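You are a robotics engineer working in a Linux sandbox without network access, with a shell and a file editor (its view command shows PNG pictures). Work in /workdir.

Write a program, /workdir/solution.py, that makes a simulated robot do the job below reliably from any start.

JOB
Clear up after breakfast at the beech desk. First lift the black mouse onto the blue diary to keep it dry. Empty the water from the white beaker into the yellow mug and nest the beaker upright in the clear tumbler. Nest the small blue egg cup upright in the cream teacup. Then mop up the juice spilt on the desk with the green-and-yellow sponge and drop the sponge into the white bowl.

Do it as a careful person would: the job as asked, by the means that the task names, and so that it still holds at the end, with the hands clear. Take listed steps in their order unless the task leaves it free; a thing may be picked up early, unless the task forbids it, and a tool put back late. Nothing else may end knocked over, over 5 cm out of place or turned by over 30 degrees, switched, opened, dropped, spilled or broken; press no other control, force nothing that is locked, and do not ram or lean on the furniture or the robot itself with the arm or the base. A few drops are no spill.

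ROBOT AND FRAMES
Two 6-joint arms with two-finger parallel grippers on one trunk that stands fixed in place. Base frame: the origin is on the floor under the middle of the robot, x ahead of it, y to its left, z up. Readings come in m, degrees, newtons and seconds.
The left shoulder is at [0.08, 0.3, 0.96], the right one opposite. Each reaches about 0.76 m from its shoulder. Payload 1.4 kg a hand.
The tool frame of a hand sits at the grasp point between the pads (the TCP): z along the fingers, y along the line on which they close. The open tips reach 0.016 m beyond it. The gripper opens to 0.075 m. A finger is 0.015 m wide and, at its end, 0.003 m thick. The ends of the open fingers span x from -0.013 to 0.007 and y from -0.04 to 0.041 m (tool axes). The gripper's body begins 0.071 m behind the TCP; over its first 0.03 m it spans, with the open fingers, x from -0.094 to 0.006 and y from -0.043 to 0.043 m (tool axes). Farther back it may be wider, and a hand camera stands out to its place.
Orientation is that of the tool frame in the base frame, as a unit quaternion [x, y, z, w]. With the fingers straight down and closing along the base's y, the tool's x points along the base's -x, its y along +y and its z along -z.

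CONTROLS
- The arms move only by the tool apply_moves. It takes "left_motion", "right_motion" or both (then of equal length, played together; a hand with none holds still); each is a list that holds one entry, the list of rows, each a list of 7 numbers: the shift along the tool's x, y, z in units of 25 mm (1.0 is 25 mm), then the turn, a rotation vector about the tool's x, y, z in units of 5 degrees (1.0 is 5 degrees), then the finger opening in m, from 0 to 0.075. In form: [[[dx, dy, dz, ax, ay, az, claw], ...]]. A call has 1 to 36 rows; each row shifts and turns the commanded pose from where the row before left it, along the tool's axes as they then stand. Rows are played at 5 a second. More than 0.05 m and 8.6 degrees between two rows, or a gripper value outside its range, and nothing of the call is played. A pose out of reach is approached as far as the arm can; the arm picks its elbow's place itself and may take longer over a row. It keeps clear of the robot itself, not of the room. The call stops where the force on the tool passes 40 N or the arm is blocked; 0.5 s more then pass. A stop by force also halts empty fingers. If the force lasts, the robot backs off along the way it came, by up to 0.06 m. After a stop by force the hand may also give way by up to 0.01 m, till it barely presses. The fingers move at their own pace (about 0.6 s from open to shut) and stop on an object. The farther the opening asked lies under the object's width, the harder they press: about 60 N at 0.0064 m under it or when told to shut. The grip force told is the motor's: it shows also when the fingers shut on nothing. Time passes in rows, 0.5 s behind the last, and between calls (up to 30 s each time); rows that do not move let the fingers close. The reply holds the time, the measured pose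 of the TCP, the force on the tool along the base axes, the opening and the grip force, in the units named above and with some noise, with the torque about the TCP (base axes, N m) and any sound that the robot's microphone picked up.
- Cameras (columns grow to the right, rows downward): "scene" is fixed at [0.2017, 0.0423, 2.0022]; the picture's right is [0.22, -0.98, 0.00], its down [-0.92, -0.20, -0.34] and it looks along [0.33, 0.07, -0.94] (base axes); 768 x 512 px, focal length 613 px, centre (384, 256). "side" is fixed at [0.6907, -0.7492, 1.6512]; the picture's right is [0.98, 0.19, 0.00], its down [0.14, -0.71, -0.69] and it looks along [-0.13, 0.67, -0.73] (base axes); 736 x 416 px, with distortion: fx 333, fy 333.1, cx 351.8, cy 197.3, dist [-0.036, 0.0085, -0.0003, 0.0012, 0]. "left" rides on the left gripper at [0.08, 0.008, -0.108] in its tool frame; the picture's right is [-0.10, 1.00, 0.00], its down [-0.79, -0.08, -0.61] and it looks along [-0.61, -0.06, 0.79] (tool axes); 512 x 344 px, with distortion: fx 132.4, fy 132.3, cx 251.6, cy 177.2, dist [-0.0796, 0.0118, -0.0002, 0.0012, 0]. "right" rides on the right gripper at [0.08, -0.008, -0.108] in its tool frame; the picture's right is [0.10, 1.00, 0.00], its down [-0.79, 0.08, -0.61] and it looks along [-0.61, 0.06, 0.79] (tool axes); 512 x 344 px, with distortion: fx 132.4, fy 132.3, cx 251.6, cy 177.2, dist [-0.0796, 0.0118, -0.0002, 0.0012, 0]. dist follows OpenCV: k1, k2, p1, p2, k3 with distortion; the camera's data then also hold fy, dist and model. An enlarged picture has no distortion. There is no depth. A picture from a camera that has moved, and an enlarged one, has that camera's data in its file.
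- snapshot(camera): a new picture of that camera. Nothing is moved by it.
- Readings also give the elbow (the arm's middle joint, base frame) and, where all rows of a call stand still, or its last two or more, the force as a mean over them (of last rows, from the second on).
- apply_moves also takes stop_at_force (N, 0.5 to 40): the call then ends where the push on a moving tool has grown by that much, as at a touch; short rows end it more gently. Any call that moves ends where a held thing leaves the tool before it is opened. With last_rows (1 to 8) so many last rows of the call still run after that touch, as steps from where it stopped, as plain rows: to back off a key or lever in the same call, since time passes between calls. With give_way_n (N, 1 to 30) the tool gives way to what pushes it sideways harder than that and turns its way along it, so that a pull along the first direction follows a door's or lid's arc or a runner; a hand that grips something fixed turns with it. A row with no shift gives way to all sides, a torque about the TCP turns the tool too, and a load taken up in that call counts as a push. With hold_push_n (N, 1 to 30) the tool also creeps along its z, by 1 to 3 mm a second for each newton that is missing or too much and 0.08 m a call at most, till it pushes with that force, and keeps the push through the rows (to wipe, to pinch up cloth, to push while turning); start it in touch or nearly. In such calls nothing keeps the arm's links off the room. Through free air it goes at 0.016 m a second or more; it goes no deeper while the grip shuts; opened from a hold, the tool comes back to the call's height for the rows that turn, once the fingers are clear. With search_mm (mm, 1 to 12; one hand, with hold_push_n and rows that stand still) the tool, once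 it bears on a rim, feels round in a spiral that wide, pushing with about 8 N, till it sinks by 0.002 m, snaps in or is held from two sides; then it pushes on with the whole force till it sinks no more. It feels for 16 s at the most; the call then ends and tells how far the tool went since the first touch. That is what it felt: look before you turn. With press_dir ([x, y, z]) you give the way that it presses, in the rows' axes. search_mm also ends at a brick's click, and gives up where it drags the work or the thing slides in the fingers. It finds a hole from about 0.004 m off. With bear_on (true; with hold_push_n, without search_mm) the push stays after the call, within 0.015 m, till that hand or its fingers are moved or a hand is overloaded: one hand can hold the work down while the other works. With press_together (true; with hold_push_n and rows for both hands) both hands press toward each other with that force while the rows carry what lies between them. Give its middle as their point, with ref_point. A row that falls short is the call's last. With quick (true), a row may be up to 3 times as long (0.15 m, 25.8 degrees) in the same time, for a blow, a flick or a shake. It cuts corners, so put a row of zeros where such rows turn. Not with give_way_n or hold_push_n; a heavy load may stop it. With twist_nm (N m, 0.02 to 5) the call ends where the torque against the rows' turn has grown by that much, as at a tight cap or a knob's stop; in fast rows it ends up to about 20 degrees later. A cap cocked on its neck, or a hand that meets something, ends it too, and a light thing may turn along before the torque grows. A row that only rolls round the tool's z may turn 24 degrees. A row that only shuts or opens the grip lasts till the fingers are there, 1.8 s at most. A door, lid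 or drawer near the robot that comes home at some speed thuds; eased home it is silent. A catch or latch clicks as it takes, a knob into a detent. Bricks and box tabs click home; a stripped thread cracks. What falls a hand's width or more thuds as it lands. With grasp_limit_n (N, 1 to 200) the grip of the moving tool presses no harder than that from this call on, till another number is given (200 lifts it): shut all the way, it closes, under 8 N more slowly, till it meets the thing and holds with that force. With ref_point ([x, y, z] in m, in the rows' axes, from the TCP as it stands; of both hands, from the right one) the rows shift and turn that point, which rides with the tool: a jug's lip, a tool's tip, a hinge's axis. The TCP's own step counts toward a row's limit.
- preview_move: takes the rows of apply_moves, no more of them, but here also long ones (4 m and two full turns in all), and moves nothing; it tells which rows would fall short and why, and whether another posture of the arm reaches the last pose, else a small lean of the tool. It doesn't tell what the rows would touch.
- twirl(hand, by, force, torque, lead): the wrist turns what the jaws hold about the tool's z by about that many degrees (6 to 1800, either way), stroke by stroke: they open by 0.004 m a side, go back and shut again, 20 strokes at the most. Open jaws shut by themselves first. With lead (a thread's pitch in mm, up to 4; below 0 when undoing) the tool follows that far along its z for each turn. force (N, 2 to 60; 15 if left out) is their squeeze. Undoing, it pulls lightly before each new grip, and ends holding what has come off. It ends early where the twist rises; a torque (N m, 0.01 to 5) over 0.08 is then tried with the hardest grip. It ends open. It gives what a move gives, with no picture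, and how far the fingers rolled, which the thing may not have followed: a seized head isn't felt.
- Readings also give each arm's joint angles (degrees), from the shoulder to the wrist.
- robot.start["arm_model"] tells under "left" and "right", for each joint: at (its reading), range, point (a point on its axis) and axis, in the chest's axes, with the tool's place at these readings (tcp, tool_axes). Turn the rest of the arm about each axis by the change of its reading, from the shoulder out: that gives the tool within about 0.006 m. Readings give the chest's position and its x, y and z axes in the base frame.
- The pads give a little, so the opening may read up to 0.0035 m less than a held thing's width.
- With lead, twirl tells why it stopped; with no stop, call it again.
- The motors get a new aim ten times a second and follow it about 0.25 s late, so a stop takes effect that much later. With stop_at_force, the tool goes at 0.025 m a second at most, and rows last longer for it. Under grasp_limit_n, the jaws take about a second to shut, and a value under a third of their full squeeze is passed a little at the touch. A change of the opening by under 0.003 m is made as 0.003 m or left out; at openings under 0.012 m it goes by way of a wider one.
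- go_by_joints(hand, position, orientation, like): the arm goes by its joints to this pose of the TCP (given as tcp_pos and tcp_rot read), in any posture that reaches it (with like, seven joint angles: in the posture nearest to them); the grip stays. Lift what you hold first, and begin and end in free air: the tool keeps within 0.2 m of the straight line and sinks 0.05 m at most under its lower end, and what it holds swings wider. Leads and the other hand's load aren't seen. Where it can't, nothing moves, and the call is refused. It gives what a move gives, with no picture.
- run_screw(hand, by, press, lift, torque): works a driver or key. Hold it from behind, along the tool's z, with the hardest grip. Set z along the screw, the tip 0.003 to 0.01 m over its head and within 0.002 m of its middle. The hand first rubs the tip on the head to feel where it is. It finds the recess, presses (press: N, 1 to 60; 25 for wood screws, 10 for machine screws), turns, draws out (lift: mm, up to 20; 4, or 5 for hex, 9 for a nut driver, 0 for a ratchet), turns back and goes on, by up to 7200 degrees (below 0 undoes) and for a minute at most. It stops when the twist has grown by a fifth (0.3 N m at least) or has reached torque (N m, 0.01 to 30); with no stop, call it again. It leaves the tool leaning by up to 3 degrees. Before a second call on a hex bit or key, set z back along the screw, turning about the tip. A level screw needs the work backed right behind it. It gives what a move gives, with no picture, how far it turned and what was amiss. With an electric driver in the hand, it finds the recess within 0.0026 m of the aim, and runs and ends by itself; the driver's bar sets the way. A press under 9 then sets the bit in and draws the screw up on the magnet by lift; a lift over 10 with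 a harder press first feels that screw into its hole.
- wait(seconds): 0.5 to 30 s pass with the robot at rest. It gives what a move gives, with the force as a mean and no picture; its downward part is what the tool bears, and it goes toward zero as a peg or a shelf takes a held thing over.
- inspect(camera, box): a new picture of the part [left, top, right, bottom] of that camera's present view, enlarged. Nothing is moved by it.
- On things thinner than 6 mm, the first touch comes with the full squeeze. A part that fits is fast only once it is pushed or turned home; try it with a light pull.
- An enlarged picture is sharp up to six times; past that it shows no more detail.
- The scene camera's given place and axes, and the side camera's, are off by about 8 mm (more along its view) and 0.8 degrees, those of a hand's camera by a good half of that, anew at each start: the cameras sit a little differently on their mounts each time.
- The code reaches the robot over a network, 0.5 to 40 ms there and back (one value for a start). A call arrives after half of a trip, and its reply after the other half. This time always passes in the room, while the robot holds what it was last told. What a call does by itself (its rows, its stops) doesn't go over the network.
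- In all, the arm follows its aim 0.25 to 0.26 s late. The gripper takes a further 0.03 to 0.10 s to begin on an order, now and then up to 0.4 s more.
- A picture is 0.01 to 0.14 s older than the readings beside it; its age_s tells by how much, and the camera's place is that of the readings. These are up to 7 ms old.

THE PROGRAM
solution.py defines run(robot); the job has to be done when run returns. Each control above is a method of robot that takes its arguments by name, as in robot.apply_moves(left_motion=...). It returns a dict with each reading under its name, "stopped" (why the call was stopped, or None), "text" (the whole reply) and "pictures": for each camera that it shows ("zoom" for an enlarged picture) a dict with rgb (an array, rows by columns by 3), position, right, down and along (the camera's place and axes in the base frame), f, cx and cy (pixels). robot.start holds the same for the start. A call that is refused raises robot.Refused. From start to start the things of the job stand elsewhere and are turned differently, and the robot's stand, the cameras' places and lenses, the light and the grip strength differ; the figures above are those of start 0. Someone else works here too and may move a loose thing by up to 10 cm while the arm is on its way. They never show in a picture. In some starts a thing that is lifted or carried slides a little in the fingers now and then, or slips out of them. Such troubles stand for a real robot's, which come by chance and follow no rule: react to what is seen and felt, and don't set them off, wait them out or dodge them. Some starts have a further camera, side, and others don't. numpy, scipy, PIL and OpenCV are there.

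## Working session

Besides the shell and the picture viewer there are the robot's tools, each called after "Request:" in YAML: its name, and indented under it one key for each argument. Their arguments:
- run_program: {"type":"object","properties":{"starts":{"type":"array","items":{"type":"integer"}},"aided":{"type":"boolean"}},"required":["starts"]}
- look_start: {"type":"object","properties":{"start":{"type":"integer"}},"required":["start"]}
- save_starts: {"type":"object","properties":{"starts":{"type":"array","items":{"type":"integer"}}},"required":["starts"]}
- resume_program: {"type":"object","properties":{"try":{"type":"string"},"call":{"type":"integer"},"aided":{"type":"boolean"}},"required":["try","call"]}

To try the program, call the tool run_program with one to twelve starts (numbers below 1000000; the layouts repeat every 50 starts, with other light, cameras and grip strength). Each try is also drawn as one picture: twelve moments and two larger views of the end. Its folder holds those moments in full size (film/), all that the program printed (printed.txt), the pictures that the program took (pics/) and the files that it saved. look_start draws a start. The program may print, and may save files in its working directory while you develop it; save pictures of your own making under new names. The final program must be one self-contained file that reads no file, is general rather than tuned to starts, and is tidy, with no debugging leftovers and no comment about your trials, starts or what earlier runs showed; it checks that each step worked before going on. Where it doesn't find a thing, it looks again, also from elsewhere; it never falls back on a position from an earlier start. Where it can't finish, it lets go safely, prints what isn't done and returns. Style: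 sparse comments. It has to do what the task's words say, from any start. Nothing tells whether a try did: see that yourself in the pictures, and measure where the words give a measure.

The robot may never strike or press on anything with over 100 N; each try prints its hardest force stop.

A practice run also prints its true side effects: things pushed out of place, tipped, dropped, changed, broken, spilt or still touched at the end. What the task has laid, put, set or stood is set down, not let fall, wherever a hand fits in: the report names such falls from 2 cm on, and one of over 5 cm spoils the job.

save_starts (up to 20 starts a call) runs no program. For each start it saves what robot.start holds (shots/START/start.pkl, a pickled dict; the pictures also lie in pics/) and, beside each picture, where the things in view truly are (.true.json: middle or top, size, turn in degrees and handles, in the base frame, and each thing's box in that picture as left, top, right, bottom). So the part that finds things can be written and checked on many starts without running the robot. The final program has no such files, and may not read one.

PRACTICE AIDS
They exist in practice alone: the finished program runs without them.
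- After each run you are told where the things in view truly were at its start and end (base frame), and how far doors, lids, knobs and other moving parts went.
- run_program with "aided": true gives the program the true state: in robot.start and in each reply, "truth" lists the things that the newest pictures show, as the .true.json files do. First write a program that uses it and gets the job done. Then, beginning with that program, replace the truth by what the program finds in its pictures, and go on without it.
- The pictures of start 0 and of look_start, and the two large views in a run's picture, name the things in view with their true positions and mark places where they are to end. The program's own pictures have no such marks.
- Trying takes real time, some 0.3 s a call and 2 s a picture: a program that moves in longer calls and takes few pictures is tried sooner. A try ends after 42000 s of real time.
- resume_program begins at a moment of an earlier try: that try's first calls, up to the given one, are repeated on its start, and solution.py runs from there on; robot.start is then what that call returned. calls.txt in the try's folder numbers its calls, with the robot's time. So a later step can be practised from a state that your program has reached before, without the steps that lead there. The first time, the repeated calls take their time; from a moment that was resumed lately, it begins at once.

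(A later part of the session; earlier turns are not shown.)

```bash
cd /workdir; sed -n 1200,1532p solution.py
```

```text
FLOOR = {"diary": 0.02, "tumbler": 0.012, "teacup": 0.007, "bowl": 0.021, "spot": 0.0}
DROPS = np.r_[0:0.0161:0.002, 0.019, 0.024, 0.03, 0.037]
HOVER = 0.055
PRESS, SLIP, AGAIN = 0.012, 0.88, 25
SHUT, PIVOT = 0.005, np.array([-0.022, 0.007, 0])
TILTS = np.array([0, 15, 30, 45, 60, 75, 90, 106.0])
LIP_SHORT = np.array([0.052, 0.032, 0.02, 0.016, 0.015, 0.014, 0.013, 0.012])
LIP_HIGH = np.array([0.035, 0.05, 0.045, 0.031, 0.022, 0.016, 0.013, 0.012])
RELIEF = 0.009 * ramp(TILTS, 55, 95)
LIPS = np.r_[-90:-29:7.5, 30:91:7.5]
SOLE = np.array([0.038, 0.013])


def tip_drop(R, width=OPEN):
    """How far the fingers reach below the TCP."""
    balls, fingers = hand_points(width, 1)
    return np.max(balls[:fingers, 3] - R[..., 2, :] @ balls[:fingers, :3].T, -1)


def in_hand(thing, p, R):
    axes = about(2, bearing(np.cross(R[:, 1], UP))) if thing.name in CUPS else thing.R
    return thing.moved(R.T @ (thing.p - p), R.T @ axes)


def hand_pose(held, p, R):
    """The tool's poses that put the held thing at these poses."""
    axes = R @ held.R.T
    return p - axes @ held.p, axes


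def centred(hand, thing, p, R):
    """Shifts poses along the closing line till both open fingers keep as far from the thing, and tells how far."""
    balls, fingers = hand_points(OPEN, hand.side)
    gaps = gap(thing, p[:, None] + balls[:fingers, :3] @ R.swapaxes(1, 2)) - balls[:fingers, 3]
    first, second = gaps.reshape(len(p), 2, -1).min(2).T
    return p + unit(R[:, :, 1] * [1, 1, 0]) * (first - second)[:, None] / 2, (first + second) / 2


def grips(hand, scene, thing):
    """Ways to take a thing from above, the easiest of each lean: cost, place of the TCP, tool axes."""
    if thing.name in CUPS:
        pitch, bank, heading = grid(np.arange(5, 76, 5.0), [0.0], hand.outward(thing.p) + np.arange(-84, 85, 7))
        cost = 0.5 * ((heading - hand.outward(thing.p)) / 60) ** 2
    else:
        pitch, bank, flip, skew = grid(np.arange(-20, 66, 5.0), np.arange(-10, 11, 5.0), [0, 180], np.arange(-8, 9, 4))
        heading = thing.yaw + flip + skew
        cost = 2 * (bank / 10) ** 2 + (skew / 8) ** 2
    R = tool(heading, pitch, bank)
    p = thing.p + UP * (tip_drop(R) + TIP_HEIGHT[thing.name] - 0.003 * ramp(np.abs(bank), 0, 10))[:, None]
    if thing.name == "beaker":
        # Held by the fingers' ends, it pours past them.
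        p -= level(heading) * 0.007 * ramp(pitch, 20, 50)[:, None]
    elif thing.name not in CUPS:
        p, room = centred(hand, thing, p, R)
        cost += 5 * ramp(room, 0.005, 0.003) ** 2 + NO * (room < 0.003)
    cost += ((pitch - (55 if thing.name == "beaker" else 30)) / 20) ** 2
    for lift, weight in ((HOVER, 0.5), (0, 1), (HOVER / 2, 0.5)):
        ok = cost < NO
        cost[ok] += weight * hand.strain(scene, p[ok] + UP * lift, R[ok], OPEN, touch=[thing.name])
    best = {}
    for k in np.argsort(cost):
        if cost[k] < NO / 2:
            best.setdefault((pitch[k], bank[k]), (float(cost[k]), p[k], R[k]))
    return list(best.values())


def placing(hand, scene, held, host, near=None):
    """The easiest way to stand the held thing on or in its host: cost, and the tool's poses over it and there."""
    spot = host.p + UP * FLOOR[host.name]
    drops, shifts, leans = DROPS if host.name in CUPS else [0.0], [0.0], [0.0]
    if host.name == "diary":
        shifts = np.arange(-0.02, 0.051, 0.01)
    if host.name == "bowl":
        drops, leans = DROPS[::3], [0.0, 9.0, 18.0, 27.0]
    yaw, short, shift, lean = grid(np.arange(0, 360, 6.0), drops, shifts, leans)
    along = host.R[:, 0] * np.sign(host.R[:, 0] @ scene.edge[1])
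    spots = spot + along * shift[:, None] + UP * (short + 0.045 * np.sin(np.radians(lean)))[:, None]
    p, R = hand_pose(held, spots, turn(level(hand.outward(spot) - 90) * np.radians(lean)[:, None]) @ about(2, yaw))
    lift = host.top[2] + 0.02 - spot[2] - short
    cost = 6 * (short / 0.015) ** 2 + ((shift - 0.015 * (host.name == "diary")) / 0.04) ** 2 + (lean / 4.5) ** 2
    cost += 0.5 * (wrap(np.degrees(np.arctan2(-R[:, 0, 1], R[:, 1, 1])) - hand.outward(spot)) / 60) ** 2
    if host.name == "diary":
        cost += 6 * np.sin(np.radians(yaw - host.yaw)) ** 2
    if near is not None:
        cost += 20 * norm(R[:, :, 1] - near[:, 1])
    width = GRIP_WIDTH[held.name]
    cost += 0.5 * hand.strain(scene, p + UP * lift[:, None], R, width, held)
    ok = cost < NO / 2
    if ok.any():
        opened = min(width + 0.006, OPEN)
        cost[ok] += hand.strain(scene, p[ok], R[ok], opened, hollow=[host.name], wanted=(0.004, 0.02, 1))
    k = np.argmin(cost)
    return float(cost[k]), (p[k] + UP * lift[k], R[k]), (p[k], R[k]), float(short[k])


def pour_poses(held, mug, toward, lip, extra):
    """The tool's poses as the beaker tips toward a heading over a point of its rim, which stays by the mug."""
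    toward, lip = np.asarray(toward)[..., None], np.asarray(lip)[..., None]
    R = about(2, toward) @ about(1, TILTS) @ about(2, -lip)
    spot = mug.top - level(toward) * LIP_SHORT[:, None] + UP * (LIP_HIGH + extra)[..., None]
    rim = level(lip) * held.radius + UP * held.height
    return hand_pose(held, spot - (R @ rim[..., None])[..., 0], R)


def pouring(hand, scene, held, mug):
    """The easiest way to empty the held beaker into the mug: cost, and the arguments for pour_poses."""
    toward, lip = grid(np.arange(0, 360, 10.0), LIPS)
    ok = hand.joints(*pour_poses(held, mug, toward, lip, 0))[1].min(1) > 0
    if not ok.any():
        return NO, None
    toward, lip, extras = toward[ok], lip[ok], np.array([0, 0.008, 0.016, 0.026, 0.04, 0.06])
    costs = np.array([hand.strain(scene, *pour_poses(held, mug, toward, lip, extra), GRIP_WIDTH["beaker"], held,
                                  wanted=(0.012, 0.018, 0.008)) + (extra / np.where(TILTS > 20, 0.025, 0.06)) ** 2
                      for extra in extras])
    by_fingers = np.interp(np.abs(lip), [30, 45, 60, 70, 80, 90], [1, 0, 1, 3.5, 14, 35])
    total = costs.min(0).mean(1) + costs.min(0).max(1) + by_fingers
    k = np.argmin(total)
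    return float(total[k]), (toward[k], lip[k], extras[costs[:, k].argmin(0)])


def best_grip(hand, scene, thing, later, to_beat=NO / 2):
    """The grip that is easiest together with what comes later: cost, place of the TCP, tool axes."""
    best = to_beat, None, None
    others = scene.without(thing.name)
    for cost, p, R in grips(hand, scene, thing):
        if cost < best[0]:
            cost += later(hand, others, in_hand(thing, p, R))
            best = min(best, (cost, p, R), key=lambda grip: grip[0])
    return best


def free_spots(scene, thing, spots, yaws):
    """How far the thing would keep from the others and from the desk's edge at these places."""
    points = spots[:, None] + surface_points(thing.name) @ about(2, yaws).swapaxes(1, 2)
    return np.minimum(scene.gaps(points, [thing.name]).min(1), (spots - scene.edge[0]) @ scene.edge[1] - 0.035)


def presses(hand, scene, thing, opening):
    """Ways to set the fingertips on top of a thing: their costs, places of the TCP and tool axes."""
    pitch, skew = grid(np.arange(10, 71, 5.0), np.arange(-180, 180, 7.5))
    R = tool(thing.yaw + skew, pitch)
    toe = 0.015 * R[:, :, 2] + 0.003 * R[:, :, 0]
    p = thing.p - toe * [1, 1, 0] + UP * (thing.height + tip_drop(R))[:, None]
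    sideways = opening / 2 * np.abs(np.cos(np.radians(skew)))
    cost = 2 * hand.strain(scene, p + UP * 0.03, R, opening, touch=[thing.name]) + ((pitch - 30) / 30) ** 2
    cost += 3 * ramp(sideways, 0.012, 0.02) ** 2 + NO * (sideways > 0.02)
    return cost[cost < NO], p[cost < NO], R[cost < NO]


def crowding(scene, thing, spots, yaws):
    """The cost of pushing a thing past the others, along ways given step by step."""
    room = np.array([free_spots(scene, thing, *step) for step in zip(spots, yaws)])
    least = np.minimum.accumulate(room[1:])
    return 8 * np.maximum(1 - least / 0.025, 0) ** 2 + NO * (least < np.minimum(room[0], 0.012) - 0.002)


def prospect(hand, scene, thing, later):
    """The cost of taking a thing from a new place, or of nudging it again: the less, the nearer and straighter."""
    crosswise = wrap(hand.outward(thing.p) - thing.yaw, 180)
    again = AGAIN + (crosswise / 30) ** 2 + max(norm((thing.p - hand.chain.base)[:2]) - 0.55, 0) / 0.01
    return best_grip(hand, scene.adding(thing), thing, later, again)[0]


def dragging(hand, scene, thing, later, to_beat):
    """A way to turn and draw a soft thing, pressed with the fingertips, to where it is easier to take.

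    Returns the cost, the opening and the tool's poses, the first of them clear of the thing.
    """
    others, outward = scene.without(thing.name), hand.outward(thing.p)
    crosswise = wrap(outward - thing.yaw, 180)
    twist, near, aside = grid(np.arange(-75, 76, 15.0), [0, 0.02, 0.04, 0.07, 0.1], np.arange(-0.06, 0.061, 0.03))
    shift = level(outward + 90) * aside[:, None] - level(outward) * near[:, None]
    steps = np.linspace(0, 1, 9)
    cost = (twist / 60) ** 2 + norm(shift) / 0.05
    cost += crowding(scene, thing, thing.p + shift * steps[:, None, None], thing.yaw + twist * steps[:, None])[-1]
    guess = cost + (wrap(crosswise - twist, 180) / 30) ** 2 + norm((thing.p + shift - hand.chain.base)[:, :2]) / 0.02
    options = [(opening, *presses(hand, scene, thing, opening)) for opening in (0.056, 0.03)]

    best = to_beat, None, None
    for k in np.argsort(guess)[:90]:
        turns, then = about(2, twist[k] * steps), None
        for opening, start, p, R in options:
            total = cost[k] + start + (opening < 0.04) * (1 + (twist[k] / 20) ** 2)
            worth = total < best[0]
            if not worth.any():
                continue
            places = thing.p + shift[k] * steps[:, None] + np.einsum("sij,nj->nsi", turns, p[worth] - thing.p)
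            axes = turns @ R[worth][:, None]
            strain = hand.strain(others, places - UP * 0.006, axes, opening, wanted=(0.016, 0.035, 1))
            total = total[worth] + strain.max(1)
            i = np.argmin(total)
            if total[i] < best[0] and then is None:
                there = thing.moved(thing.p + SLIP * shift[k], about(2, SLIP * twist[k]) @ thing.R)
                then = prospect(hand, scene, there, later)
            if then is not None and total[i] + then < best[0]:
                poses = [(places[i, 0] + UP * PRESS, axes[i, 0]), *zip(places[i] - UP * PRESS, axes[i])]
                best = total[i] + then, opening, poses
    return best


def fingers_beside(hand, mouse, angle, R):
    """Places of the TCP where shut fingers just touch the mouse at an angle of its outline, how far short of
    that point their tips stay, and the direction away from it."""
    half = PIECES[mouse.name][0].max(0) * [1, 1, 0]
    balls, fingers = hand_points(SHUT, hand.side)
    out, standoffs = mouse.R @ unit(half[[1, 0, 2]] * level(angle)), np.arange(0, 0.021, 0.002)
    touch = mouse.p + mouse.R @ (half * level(angle))
    p = touch + UP * (0.009 + tip_drop(R, SHUT))[:, None] - 0.014 * R[:, :, 2] * [1, 1, 0]
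    tips = p[:, None] + balls[:fingers, :3] @ R.swapaxes(1, 2)
    clear = np.array([(gap(mouse, tips + out * standoff) - balls[:fingers, 3]).min(1) > 0 for standoff in standoffs])
    short = np.where(clear.any(0), standoffs[clear.argmax(0)], 1.0)
    return p + out * short[:, None], short, out


def turning(hand, scene, thing, later, to_beat):
    """A way to turn the mouse, with shut fingers that push one end round. Returns what dragging returns."""
    outward, twists, best = hand.outward(thing.p), np.arange(0, 91, 10.0), (to_beat, None, None)
    for angle, sense in ((45.0, -1), (135.0, 1), (-45.0, 1), (-135.0, -1)):
        heading, pitch, roll = grid(np.arange(-45, 46, 7.5), np.arange(20, 71, 5.0), np.arange(-90, 91, 30))
        R = tool(outward + heading, pitch) @ about(2, roll)
        ease = ((pitch - 30) / 30) ** 2 + (roll / 90) ** 2 + 0.5 * (heading / 60) ** 2
        p, _, out = fingers_beside(hand, thing, angle, R)
        paths = (p + out * 0.009)[:, None]
        cost = ease + hand.strain(scene, paths + UP * [[0], [0.035]], R[:, None], SHUT, touch=[thing.name]).max(1)
        pivot = thing.p + thing.R @ (PIVOT * np.sign(level(angle)))
        stages = [thing.moved(pivot + T @ (thing.p - pivot), T @ thing.R) for T in about(2, sense * twists)]
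        crowded = crowding(scene, thing, [stage.p[None] for stage in stages], [[stage.yaw] for stage in stages])[:, 0]
        then, pushes_away = [], out @ level(outward) < 0
        for k, stage in enumerate(stages):
            paths, R, ease, cost = (part[cost < best[0]] for part in (paths, R, ease, cost))
            if not len(R):
                break
            p, short, out = fingers_beside(hand, stage, angle, R)
            paths = np.concatenate([paths, p[:, None]], 1)
            strain = hand.strain(scene.adding(stage), p, R, SHUT, touch=[thing.name])
            cost = np.maximum(cost, ease + (short / 0.01) ** 2 + strain)
            then.append(prospect(hand, scene, stage, later))
            then[k] += 15 * (then[k] > AGAIN and pushes_away)
            if k > 1:
                # The fingers slide along it a little, so it turns less than they do.
                outcome = np.interp(k * np.array([0.75, 0.88, 1]), range(k + 1), then).mean()
                total = cost.min() + crowded[k - 1] + k / 6 + outcome
                i = np.argmin(cost)
                if total < best[0]:
                    best = total, SHUT, [(place, R[i]) for place in (*paths[i], p[i] + out * 0.004)]
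    return best


def taking(hand, scene, thing, later, may_nudge=True):
    """The easier of a grip and a nudge: the cost, then the grip's pose or else the nudge's opening and poses."""
    cost, p, R = best_grip(hand, scene, thing, later)
    if may_nudge and cost > 7 and thing.name not in CUPS and norm((thing.p - hand.chain.base)[:2]) < 0.8:
        easier, opening, poses = (turning if thing.name == "mouse" else dragging)(hand, scene, thing, later, cost - 1)
        if poses:
            return easier, None, (opening, poses)
    return cost, (p, R), None


def parking_spot(hand, scene, held, toward, avoid):
    """A free spot on the desk, near one point and clear of others, where the hand can stand what it holds."""
    x, y = grid(np.arange(0.06, 0.2, 0.015), np.arange(-0.6, 0.6, 0.015))
    spots = scene.edge[0] + scene.edge[1] * x[:, None] + np.cross(UP, scene.edge[1]) * y[:, None]
    room = scene.gaps(spots + UP * 0.015) - held.radius
    if len(avoid):
        room = np.minimum(room, norm(spots[:, None] - avoid).min(1) - held.radius)
    costs = 30 * norm(spots - toward) + 10 * ramp(room, 0.06, 0.015) ** 2 + NO * (room < 0.015)
    costs += NO * (norm((spots - hand.chain.base)[:, :2]) > 0.64)
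    best = NO / 2, None
    for k in np.argsort(costs)[:30]:
        if costs[k] < best[0]:
            spot = Thing("spot", spots[k])
            best = min(best, (costs[k] + placing(hand, scene, held, spot)[0], spot), key=lambda pair: pair[0])
    return best[1]


def way_out(hand, scene, cup, puddle):
    """The shift that takes a cup, with the hand at it, farthest out of the puddle but not out of place; or None."""
    ways = level(np.arange(0, 360, 10.0)) * np.linspace(0, 0.042, 5)[:, None, None]
    p, R = hand.pose
    gain = norm(cup.p + ways[-1] - puddle.mean(0)) - norm(cup.p - puddle.mean(0))
    cost = crowding(scene, cup, cup.p + ways, np.zeros(ways.shape[:2]))[-1] - 500 * gain
    cost += hand.strain(scene.without(cup.name), p + ways, R, hand.width).max(0)
    return ways[-1, np.argmin(cost)] if cost.min() < 0 else None


def lane_strokes(flat, lanes, stops, cost):
    """Covers points lane by lane from one side: the cost, and each stroke's lane and its first and last stop."""
    runs = [(i, run[cost[i, run] <= 3]) for i in range(len(lanes))
            for run in np.split(np.arange(len(stops)), np.flatnonzero(cost[i] > 3))]
    left, total, found = np.ones(len(flat), bool), 0.0, []
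    while left.any() and len(found) < 3:
        options, urge = [], np.exp((flat[left, 0].min() - flat[:, 0]) / 0.02)
        for i, run in runs:
            under = left & (np.abs(flat[:, 0] - lanes[i]) < SOLE[0]) & (len(run) > 0)
            if under.any():
                under &= (flat[:, 1] > stops[run[0]] - SOLE[1]) & (flat[:, 1] < stops[run[-1]] + SOLE[1])
            if under.any():
                ends = np.sort([flat[under, 1].min() + SOLE[1] / 2, flat[under, 1].max() - SOLE[1] / 2])
                ends = np.clip(np.round((ends - stops[0]) / (stops[1] - stops[0])).astype(int), run[0], run[-1])
                effort = cost[i, ends[0]:ends[1] + 1].max() / 3 + ((lanes[i] - flat[:, 0].mean()) / 0.03) ** 2
                options.append((effort - 60 * urge[under].sum() / urge[left].sum(), effort, under, (i, ends)))
        if not options:
            break
        _, effort, under, stroke = min(options, key=lambda option: option[0])
        left, total = left & ~under, total + effort + 1.5
        found.append(stroke)
    return total + 60 * left.mean(), found


def strokes(hand, scene, wet):
    """Strokes across the held sponge's width that cover the wet points: its axes, and its places at their ends."""
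    best = NO, None, []
    for yaw in np.arange(0, 360, 15.0):
        R = about(2, yaw)
        flat = (wet @ R)[:, :2]
        lanes, stops = (np.arange(low - 0.8 * half, high + half, 0.005)
                        for low, high, half in zip(flat.min(0), flat.max(0), SOLE))
        places = np.stack(np.broadcast_arrays(lanes[:, None], stops, DESK), -1) @ R.T
        p, axes = hand_pose(hand.held, places, R)
        if hand.joints(p.mean((0, 1)), axes)[1] < 0:
            continue
        cost = hand.strain(scene, p + UP * 0.02, axes, hand.width, hand.held, wanted=(0.018, 0.025, 0.018))
        cost = np.maximum(cost, hand.strain(scene, p, axes, hand.width, wanted=(0.012, 0.025, 1)))
        cost += 3 * ramp((places - scene.edge[0]) @ scene.edge[1], 0.03, 0) ** 2
        total, found = lane_strokes(flat, lanes, stops, cost)
        total += (wrap(bearing(np.cross(axes[:, 1], UP)) - hand.outward(wet.mean(0))) / 50) ** 2
        ends = [sorted(places[stroke], key=lambda end: end @ scene.edge[1]) for stroke in found]
        best = min(best, (total, R, ends), key=lambda plan: plan[0])
    return best[1:]


# ---------------------------------------------------------------- the job
```

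```bash
cd /workdir; sed -n 1532,1800p solution.py
```

```text
HOSTS = {"mouse": "diary", "beaker": "tumbler", "egg cup": "teacup", "sponge": "bowl"}
RELAY = 40.0
FEW_DROPS = 60


class Job:
    def __init__(self, robot):
        self.robot = robot
        self.offsets = Offsets()
        self.hands = [Hand(robot, name, self.offsets) for name in ("left", "right")]
        self.scene = Scene()
        self.lift = None
        self.puddle = self.wet = None
        self.plainest = 0.25
        self.rounds = self.water_rounds = 0
        self.poured = self.made_way = False
        self.worst_pour = 12.0
        self.doubts, self.covering = [], []

    # -- seeing

    def zoom(self, camera, box):
        return self.robot.inspect(camera=camera, box=[int(v) for v in box])["pictures"]["zoom"]

    def overhead(self):
        """The overhead camera's whole view, and enlarged ones of the desk."""
        view, tiles = View(self.robot.snapshot(camera="scene")["pictures"]["scene"]), []
        x, y = grid(np.arange(0.46, 0.79, 0.02), np.arange(-0.6, 0.7, 0.02))
        seen = view.project(np.c_[x, y, 0 * x + DESK + 0.04])
        for corner in np.array(grid(range(3), range(3))).T * view.size * 0.325:
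            if np.all((seen > corner + 8) & (seen < corner + view.size * 0.35 - 8), 1).any():
                tiles.append(View(self.zoom("scene", np.r_[corner, corner + view.size * 0.35])))
        return [view, *tiles]

    def survey(self):
        """Draws the hands back and finds everything from above."""
        for hand in self.hands:
            self.park(hand)
        views = self.overhead()
        if self.lift is None:
            finder = Finder(plan_view(views))
            self.lift = finder.height_error(list(self.locate(finder, {}).values()))
        finder = Finder(plan_view(views, self.lift))
        scene, before = self.scene, self.scene.things
        scene.hosts = {}
        scene.things = self.locate(finder, {})
        self.doubts = [name for name in self.doubts if name in before and name in scene.things
                       and norm(before[name].p - scene.things[name].p) < 0.01]
        scene.view, scene.edge = finder.view, scene.edge or finder.front_edge()
        scene.clutter = finder.clutter(list(scene.things.values()), scene.edge)
        self.find_puddle(finder)
        if self.rounds and self.wet is None:
            self.wet = self.left_over(views[0])

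    def locate(self, finder, known):
        """Adds what the finder sees to the things already known."""
        found = dict(known)
        held = [hand.held.name for hand in self.hands if hand.held]
        for name in NAMES:
            if name not in held and name not in found:
                value, guest = finder.guest(name, found.get(HOSTS.get(name)))
                thing = finder.find(name, list(found.values()), value, self.scene.things.get(name)) or guest
                self.scene.hosts.pop(name, None)
                if thing:
                    found[name] = thing
                    if thing is guest:
                        self.scene.hosts[name] = HOSTS[name]
        for name in HANDLE:
            if name in found and name not in known:
                found[name].handle = finder.handle(found[name], list(found.values()))
        return found

    def find_puddle(self, finder):
        plain, points = finder.puddle(list(self.scene.things.values()), self.scene.edge)
        if plain > self.plainest and not self.rounds:
            self.plainest, self.puddle, self.wet = plain, points, points

    def puddle_found(self):
        return self.plainest > 0.55 or self.rounds > 0

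    def left_over(self, whole):
        """What a much enlarged overhead picture shows to be left of the puddle."""
        middle = self.puddle.mean(0)
        corner = np.clip(whole.project(middle) - whole.size / 12, 0, whole.size * 5 / 6)
        view = View(self.zoom("scene", np.r_[corner, corner + whole.size / 6]))
        view.raw = cv2.GaussianBlur(view.raw, (0, 0), 1.2)
        wet = Finder(plan_view([view], self.lift)).wet(list(self.scene.things.values()), self.scene.edge)
        return wet[norm(wet - middle) < norm(self.puddle - middle).max() + 0.025]

    def seek(self, found):
        """Looks over the desk with the hands' cameras till found() holds."""
        for y, hand in itertools.product((0.3, 0.1, 0.5), self.hands):
            if found():
                break
            if hand.held is None:
                self.get_ready(hand)
                place = np.array([0.56, hand.side * y, 1.03])
                hand.travel(self.scene, (place, tool(hand.outward(place), 38)), self.pace(hand), must=True)
                finder = Finder(plan_view([self.look(hand, check=False)]))
                self.scene.things = self.locate(finder, self.scene.things)
                if not self.puddle_found():
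                    self.find_puddle(finder)
                self.park(hand)
        return found()

    def need(self, name):
        if not self.seek(lambda: name in self.scene.things):
            raise Hopeless("the %s is not to be seen" % name)
        return self.scene.things[name]

    def hand_view(self, hand):
        """The hand camera's picture, placed in tool axes, with the hand itself masked."""
        view = tool_view(self.zoom(hand.name, WIDE_BOX), *hand.read)
        view.p = view.p + hand.mount
        for block in hand_blocks(hand.width):
            paint(view, view.hidden, block)
        return view

    def look_at_load(self, hand, view):
        """Finds how the held thing lies in the fingers: about as before, unless a slide fits much better."""
        best = 0.45, hand.held
        for scale, doubt in ((0.25, 0.0), (1.3, 0.1)):
            seen = copy.copy(view)
            spread = np.diag(np.square([0.006 * scale, 0.001, 0.006 * scale, 0.04 * scale, 0.12 * scale, 0.05 * scale]))
            fit(seen, [hand.held], {}, spread, np.zeros(3), start=search(seen, [hand.held], spread, np.zeros(3)))
            share, size = agreement(seen, [hand.held]).get(hand.held.name, (0, 0))
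            if share - doubt > best[0] and size > 20:
                back = view.R @ seen.R.T
                best = share, hand.held.moved(view.p + back @ (hand.held.p - seen.p), back @ hand.held.R)
            if best[0] > 0.85:
                break
        hand.held = best[1]

    def look(self, hand, focus=None, load=True, check=True):
        """Finds the hand's true pose from the things in its picture, and checks that they have stayed."""
        view = self.hand_view(hand)
        if hand.held:
            if load:
                self.look_at_load(hand, view)
            for piece in hand.held.pieces():
                paint(view, view.hidden, piece)
            view.hidden = cv2.dilate(view.hidden, disc(3))
        spread = self.offsets.fade(hand, hand.q)
        p, R = hand.pose
        place, axes = p + R @ view.p, R @ view.R
        view.p, view.R = place, axes
        things = [thing.moved() for thing in self.scene.things.values()]
        loose = {thing.name: np.array([0.001, 0.001, 0, 0, 0, 0 if thing.name in CUPS else 0.015]) for thing in things}
        for name in loose:
            if name == focus:
                loose[name] *= 2.5
            elif name in self.scene.hosts:
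                loose[name] = np.array([0.005] * 3 + [0.08] * 3)
        _, left = fit(view, things, loose, spread, p, start=search(view, things, spread, p))
        shares = agreement(view, things)
        for thing in things if check else ():
            share, size = shares.get(thing.name, (1, 0))
            if thing.name == focus:
                amiss = share < (0.55, 0.3, 0)[self.doubts.count(focus)]
            else:
                settled = thing.name in (*self.doubts, *self.scene.hosts, *self.scene.hosts.values())
                amiss = share < 0.2 and norm((thing.p - p)[:2]) < 0.13 and not settled
            if amiss and size > 22:
                self.doubts.append(thing.name)
                raise Trouble("the %s is not where it was" % thing.name)
        if sum(share * min(size, 60) for share, size in shares.values()) > 25:
            rotation = view.R @ axes.T
            self.offsets.learn(hand, hand.q, np.r_[view.p - rotation @ (place - p) - p, turn_of(rotation)], left)
            for thing in things:
                if thing.name == focus and shares.get(focus, (0, 0))[0] > 0.4:
                    self.scene.things[focus] = thing
        return view

    def get_ready(self, hand):
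        """Finds where the hand's camera sits, and roughly where the hand is."""
        if hand.mount is not None:
            return
        places = np.array([[0.45, hand.side * y, 0.925] for y in np.arange(0.14, 0.5, 0.03)])
        behind = places[:, None] * [1, 1, 0] + [[x, y, DESK] for x in (0.07, 0.11) for y in (-0.08, 0.08)]
        dark = self.scene.things.get("mouse")
        order = np.abs(np.abs(places[:, 1]) - 0.32) - (10 * np.minimum(gap(dark, behind).min(1), 0.04) if dark else 0)
        best = 0, np.zeros(3)
        for k in np.argsort(order)[:6:2]:
            hand.move((places[k], tool(0, 5)), speed=0.22)
            error, share = mount_error(tool_view(self.zoom(hand.name, FINGER_BOX), *hand.read), hand.width)
            best = max(best, (share, error), key=lambda pair: pair[0])
            if share > 0.6:
                break
        hand.mount = best[1]
        hand.move((np.array([0.53, hand.side * 0.24, 1.0]), tool(-8 * hand.side, 30)), speed=0.22)
        self.look(hand, check=False)

    # -- moving

    def park(self, hand):
        p, R = hand.pose
        goal = np.array([0.3, hand.side * 0.3, 0.96]), tool(0, 15)
        if hand.held:
            R = about(2, -bearing(np.cross(R[:, 1], UP))) @ R
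            places = np.array([[x, hand.side * 0.32, 0.97] for x in np.arange(0.31, 0.45, 0.02)])
            goal = places[np.argmax(np.minimum(hand.joints(places, R)[1], 8))], R
        if norm(p - goal[0]) < 0.04:
            return
        if self.scene.view is None:
            hand.move(goal, speed=0.22)
        else:
            hand.travel(self.scene, goal, self.pace(hand), must=True)

    def pace(self, hand):
        if hand.held is None:
            return 0.22
        return 0.09 if hand.held.name == "beaker" and not self.poured else 0.15

    def approach(self, hand, aim, focus):
        """Brings the hand to aim(), with a look on the way if that leads down between things."""
        poses = hand.free_route(self.scene, aim())
        if way_length(*poses[-2:]) > 0.025:
            hand.move(*poses[:-1], speed=self.pace(hand))
            self.look(hand, focus)
            poses = poses[-1:]
        hand.move(*poses[:-1], aim(), speed=min(self.pace(hand), 0.12 if len(poses) == 1 else 1))
        self.look(hand, focus)

    def line_up(self, hand, aim, focus, within=(0.004, 0.002, 0.005), inside=False, there=False):
        """Goes to aim() till a look finds the hand there: within so much ahead, aside and in height."""
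        for count in range(4):
            if count or not there:
                hand.move(aim(), speed=0.07)
            self.look(hand, focus, load=not inside, check=not inside)
            (p, R), goal = hand.pose, aim()[0]
            miss = np.abs((goal - p) @ about(2, bearing(np.cross(R[:, 1], UP)))) / within
            if miss.max() < 1:
                break
        if miss.max() > 3:
            raise Trouble("the %s hand does not get to its place" % hand.name)

    def following(self, name, p, R):
        """A pose that goes along with a thing as looks find it more exactly."""
        first = self.scene.things.get(name)

        def aim(lift=0.0):
            if first is None:
                return p + UP * lift, R
            now = self.scene.things[name]
            rotation = now.R @ first.R.T
            return now.p + rotation @ (p - first.p) + UP * lift, rotation @ R
        return aim

    def nudge(self, hand, name, opening, poses):
        aim = self.following(name, *poses[0])
        hand.opening = opening
        self.approach(hand, lambda: aim(0.035), name)
        self.line_up(hand, aim, name, (0.005, 0.004, 0.005))
        shift = aim()[0] - poses[0][0]
        hand.move((poses[1][0] + shift, poses[1][1]), speed=0.04, pressing=True)
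        hand.move(*[(p + shift, R) for p, R in poses[2:]], speed=0.07, pressing=True)
        hand.rise(0.06)

    def easiest(self, scene, name, later, may_nudge=True):
        plans = [(*taking(hand, scene, scene.things[name], later, may_nudge), hand) for hand in self.hands]
        return min(plans, key=lambda plan: plan[0])

    def take(self, name, later):
        """Picks a thing up, so that what comes later is easy. Returns the hand."""
        for hand in self.hands:
            if hand.mount is None:
                self.get_ready(hand)
                self.park(hand)
```

```bash
cd /workdir; sed -n 1800,2062p solution.py
```

```text
                self.park(hand)
        for tries_left in range(5, -1, -1):
            self.need(name)
            cost, grip, nudge, hand = self.easiest(self.scene, name, later, tries_left > 0)
            if cost > 10 and self.make_way(name, later, cost):
                continue
            if cost >= NO / 2:
                raise Hopeless("no hand gets at the %s" % name)
            if grip:
                self.grasp(hand, name, *grip)
                return hand
            self.nudge(hand, name, *nudge)
            self.survey()
        raise Hopeless("the %s stays awkward to take" % name)

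    def make_way(self, name, later, cost):
        """Moves the egg cup aside if it stands where the hand has to go."""
        thing, cup = self.scene.things[name], self.scene.things.get("egg cup")
        if self.made_way or cup in (None, thing) or cup.name in self.scene.hosts or norm(cup.p - thing.p) > 0.22:
            return False
        easier, _, _, hand = self.easiest(self.scene.without(cup.name), name, later)
        if easier > cost - 8 or self.easiest(self.scene, cup.name, lambda *_: 0)[0] > 7:
            return False
        radius, angle = grid(np.arange(0, 0.17, 0.02), hand.outward(thing.p) + np.arange(120, 241, 10))
        self.set_aside(self.take(cup.name, lambda *_: 0), cup.p, thing.p + level(angle) * radius[:, None])
        self.made_way = True
        self.survey()
        return True

    def grasp(self, hand, name, p, R):
        aim = self.following(name, p, R)
        hand.opening = OPEN
        self.approach(hand, lambda: aim(HOVER), name)
        for _ in range(3):
            self.line_up(hand, lambda: aim(0.032), name)
            hand.move(aim(), speed=0.07, pressing=True)
            if hand.pose[0][2] < aim()[0][2] + 0.008:
                break
            hand.rise(0.025, 0.07)
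        else:
            raise Trouble("the fingers do not get down round the %s" % name)
        self.line_up(hand, aim, name, (0.005, 0.003, 0.004), there=True)
        hand.grip(0, grasp_limit_n=GRIP_FORCE[name])
        if hand.width < GRIP_WIDTH[name] * (0.4 if name == "sponge" else 0.8):
            raise Trouble("the fingers missed the %s" % name)
        hand.held, hand.held_width = in_hand(self.scene.things.pop(name), *hand.pose), hand.width
        hand.held.p[1] -= (hand.held.p - hand.held.R[:, 2] * (hand.held.p @ hand.held.R[:, 2]))[1]
        hand.first_held = hand.held.moved()
        self.scene.hosts.pop(name, None)
        hand.rise(HOVER - 0.005, 0.06)
        self.look(hand, check=False)
        if hand.has_slid():
            p, R = hand.pose
            hand.move((p - UP * max(hand.carried().p[2] - DESK + 0.002, 0), R), speed=0.04, pressing=True)
            self.release(hand, OPEN)
            raise Trouble("the %s slid in the fingers" % name)

    def release(self, hand, opening):
        thing, hand.held = hand.carried(), None
        self.scene.things[thing.name] = thing
        hand.grip(opening)
        hand.rise(0.06, 0.08)
        hand.opening = OPEN

    def put(self, hand, host):
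        """Stands the held thing on or in a host and lets go."""
        cost, over, _, _ = placing(hand, self.scene, hand.held, host)
        if cost > NO / 2:
            raise Trouble("the %s is out of reach" % host.name)
        self.approach(hand, self.following(host.name, *over), host.name)
        host = self.scene.things.get(host.name, host)
        cost, over, there, short = placing(hand, self.scene, hand.held, host, hand.pose[1])
        if cost > NO / 2:
            raise Trouble("the hand does not fit by the %s" % host.name)
        seat = self.following(host.name, *hand.carried_at(there))

        def aim(lift):
            return hand_pose(hand.held, *seat(lift))

        clear, snug = over[0][2] - there[0][2], host.name in ("teacup", "tumbler")
        within = (0.003, 0.003, 0.005) if snug else (0.006, 0.006, 0.006)
        self.line_up(hand, lambda: aim(clear - 0.008), host.name, within)
        if snug and clear > 0.045:
            self.line_up(hand, lambda: aim(0.02), host.name, within, inside=True)
        hand.move(aim(0 if short else -0.003), speed=0.05, pressing=True)
        if host.name == "tumbler" and self.in_puddle(host):
            self.slide_clear(hand, self.scene.things[host.name])
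        self.release(hand, hand.width + 0.011 if snug else OPEN)

    def in_puddle(self, thing):
        return self.puddle is not None and norm(self.puddle - thing.p).min() < 0.036

    def slide_clear(self, hand, cup):
        """Slides a cup out of the puddle, by the thing that is held inside it."""
        shift = way_out(hand, self.scene, cup, self.puddle)
        if shift is not None:
            p, R = hand.pose
            for beyond in (0.006, 0.002):
                hand.move((p + shift + beyond * unit(shift), R), speed=0.03, pressing=True)
            self.scene.things[cup.name] = cup.moved(cup.p + shift)

    def set_aside(self, hand, toward, avoid=()):
        avoid = np.array([*avoid, *(() if self.puddle is None else self.puddle[::7])])
        spot = parking_spot(hand, self.scene, hand.held, toward * [1, 1, 0] + UP * DESK, avoid)
        if spot is None:
            raise Trouble("there is no room to put the %s down" % hand.held.name)
        self.put(hand, spot)

    def pour(self, hand, plan):
        def poses():
            p, R = pour_poses(hand.held, self.scene.things["mug"], *plan)
            # The soft arm rises as the beaker gets lighter.
            return list(zip(p - UP * RELIEF[:, None], R))

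        self.approach(hand, lambda: poses()[0], "mug")
        self.line_up(hand, lambda: poses()[0], "mug", (0.005, 0.005, 0.007))
        if hand.has_slid():
            self.set_aside(hand, hand.pose[0])
            raise Trouble("the beaker slid in the fingers")
        try:
            hand.move(poses()[1], speed=0.1)
            self.look(hand, "mug")
            hand.move(*poses()[2:], speed=0.04)
            for _ in range(3):
                self.robot.wait(seconds=1.5)
                self.look(hand, check=False)
                self.poured = hand.carried().R[2, 2] < np.cos(np.radians(TILTS[-1] - 7))
                if self.poured:
                    break
                hand.move(poses()[-1], speed=0.06)
        finally:
            if hand.held:
                tilt = np.degrees(np.arccos(hand.carried().R[2, 2]))
                hand.move(*poses()[:max(np.sum(TILTS < tilt - 5), 1)][::-1], speed=0.2)
        if not self.poured:
            raise Trouble("the beaker did not tip far enough")

    def wipe(self, hand, points):
        R, ends = strokes(hand, self.scene, points)

        def at(place, height):
            return hand_pose(hand.held, place + UP * height, R)

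        for first, last in ends:
            self.approach(hand, functools.partial(at, first, 0.025), None)
            beyond = 0.005 * unit(last - first)
            for place in (first, last + beyond, first - beyond):
                hand.move(at(place, -0.008), speed=0.04, pressing=True)
            hand.rise(0.03, 0.06)

    def still_wet(self):
        return self.puddle is None or self.wet is None or len(self.wet) > 0

    def mop(self, hand):
        """Mops up the juice, and then any water that has splashed and is more than a few drops."""
        self.covering = [name for name, thing in self.scene.things.items() if self.in_puddle(thing)]
        while self.still_wet() and self.rounds < 5:
            self.rounds += 1
            self.wipe(hand, self.wet)
            self.wet = None
            self.survey()
        while self.water_rounds < 2 and "mug" in self.scene.things:
            self.water_rounds += 1
            things = self.scene.things
            splash = Finder(self.scene.view).splash(list(things.values()), self.scene.edge, things["mug"].p)
            if len(splash) < FEW_DROPS:
                break
            self.wipe(hand, splash)
            self.survey()

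    # -- the steps

    def effort(self, hand, scene, held):
        """The cost of what is still to be done with a held thing; it is high if the other hand has to take over."""
        cost = min(placing(hand, scene, held, scene.things[HOSTS[held.name]])[0], RELAY)
        if held.name == "beaker" and not self.poured:
            cost += min(pouring(hand, scene, held, scene.things["mug"])[0], self.worst_pour + 8)
        return cost

    def advance(self, name):
        """Takes a thing, uses it and puts it in its place, as far as one hand can."""
        self.need(HOSTS[name])
        to_pour = name == "beaker" and not self.poured
        if to_pour:
            self.need("mug")
        if name == "sponge":
            self.seek(self.puddle_found)
        hand = next((hand for hand in self.hands if hand.held), None) or self.take(name, self.effort)
        if hand.held.name != name:
            return self.set_aside(hand, hand.pose[0])
        if to_pour:
            cost, plan = pouring(hand, self.scene, hand.held, self.need("mug"))
            if cost > self.worst_pour:
                self.worst_pour *= 3
                return self.set_aside(hand, self.need("mug").p * [1, 0, 1])
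            self.pour(hand, plan)
        if name == "sponge" and self.puddle is not None:
            self.mop(hand)
        host = self.need(HOSTS[name])
        if placing(hand, self.scene, hand.held, host)[0] > NO / 2:
            return self.set_aside(hand, host.p * [1, 0, 1])
        return self.put(hand, host)

    def recover(self):
        """After a trouble: empty fingers open, and a low hand rises."""
        for hand in self.hands:
            if hand.held and hand.width < 0.55 * hand.held_width:
                hand.held = None
            with contextlib.suppress(Trouble, self.robot.Refused):
                if hand.held is None and hand.width < 0.07:
                    hand.grip(hand.opening or OPEN)
                if hand.pose[0][2] < DESK + 0.1:
                    hand.rise(0.045, 0.06)
                hand.opening = hand.opening if hand.held else OPEN

    def step(self, name):
        """Goes on till the overhead picture shows the thing in its place. Returns what is amiss, if anything."""
        amiss, self.doubts, fresh = "it did not stay there", [], self.scene.view is not None
        for _ in range(8):
            try:
                if not fresh:
                    self.survey()
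                fresh = False
                if not any(hand.held for hand in self.hands):
                    self.need(name)
                    if self.scene.hosts.get(name) == HOSTS[name]:
                        return None
                self.advance(name)
            except Exception as trouble:
                amiss = str(trouble)
                self.recover()
                if isinstance(trouble, Hopeless):
                    break
        self.let_go()
        return amiss

    def let_go(self):
        """Sets down whatever is still held, and draws the hands back."""
        for hand in self.hands:
            for _ in range(3):
                try:
                    if hand.held:
                        self.set_aside(hand, hand.pose[0])
                    self.survey()
                    break
                except Exception:
                    self.recover()

    def run(self):
        reasons = {name: self.step(name) for name in HOSTS}
        undone = ["the %s is not on or in the %s (%s)" % (name, host, reasons[name] or "it is no longer seen there")
                  for name, host in HOSTS.items() if self.scene.hosts.get(name) != host]
        if not self.poured:
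            undone.append("the beaker is not emptied")
        if self.still_wet():
            undone.append("the juice is not all mopped up")
        undone += ["juice may be left under the %s" % name for name in self.covering]
        undone += ["the %s is still in the hand" % hand.held.name for hand in self.hands if hand.held]
        print("Not done: " + "; ".join(undone) if undone else "All done.")


def run(robot):
    Job(robot).run()
```

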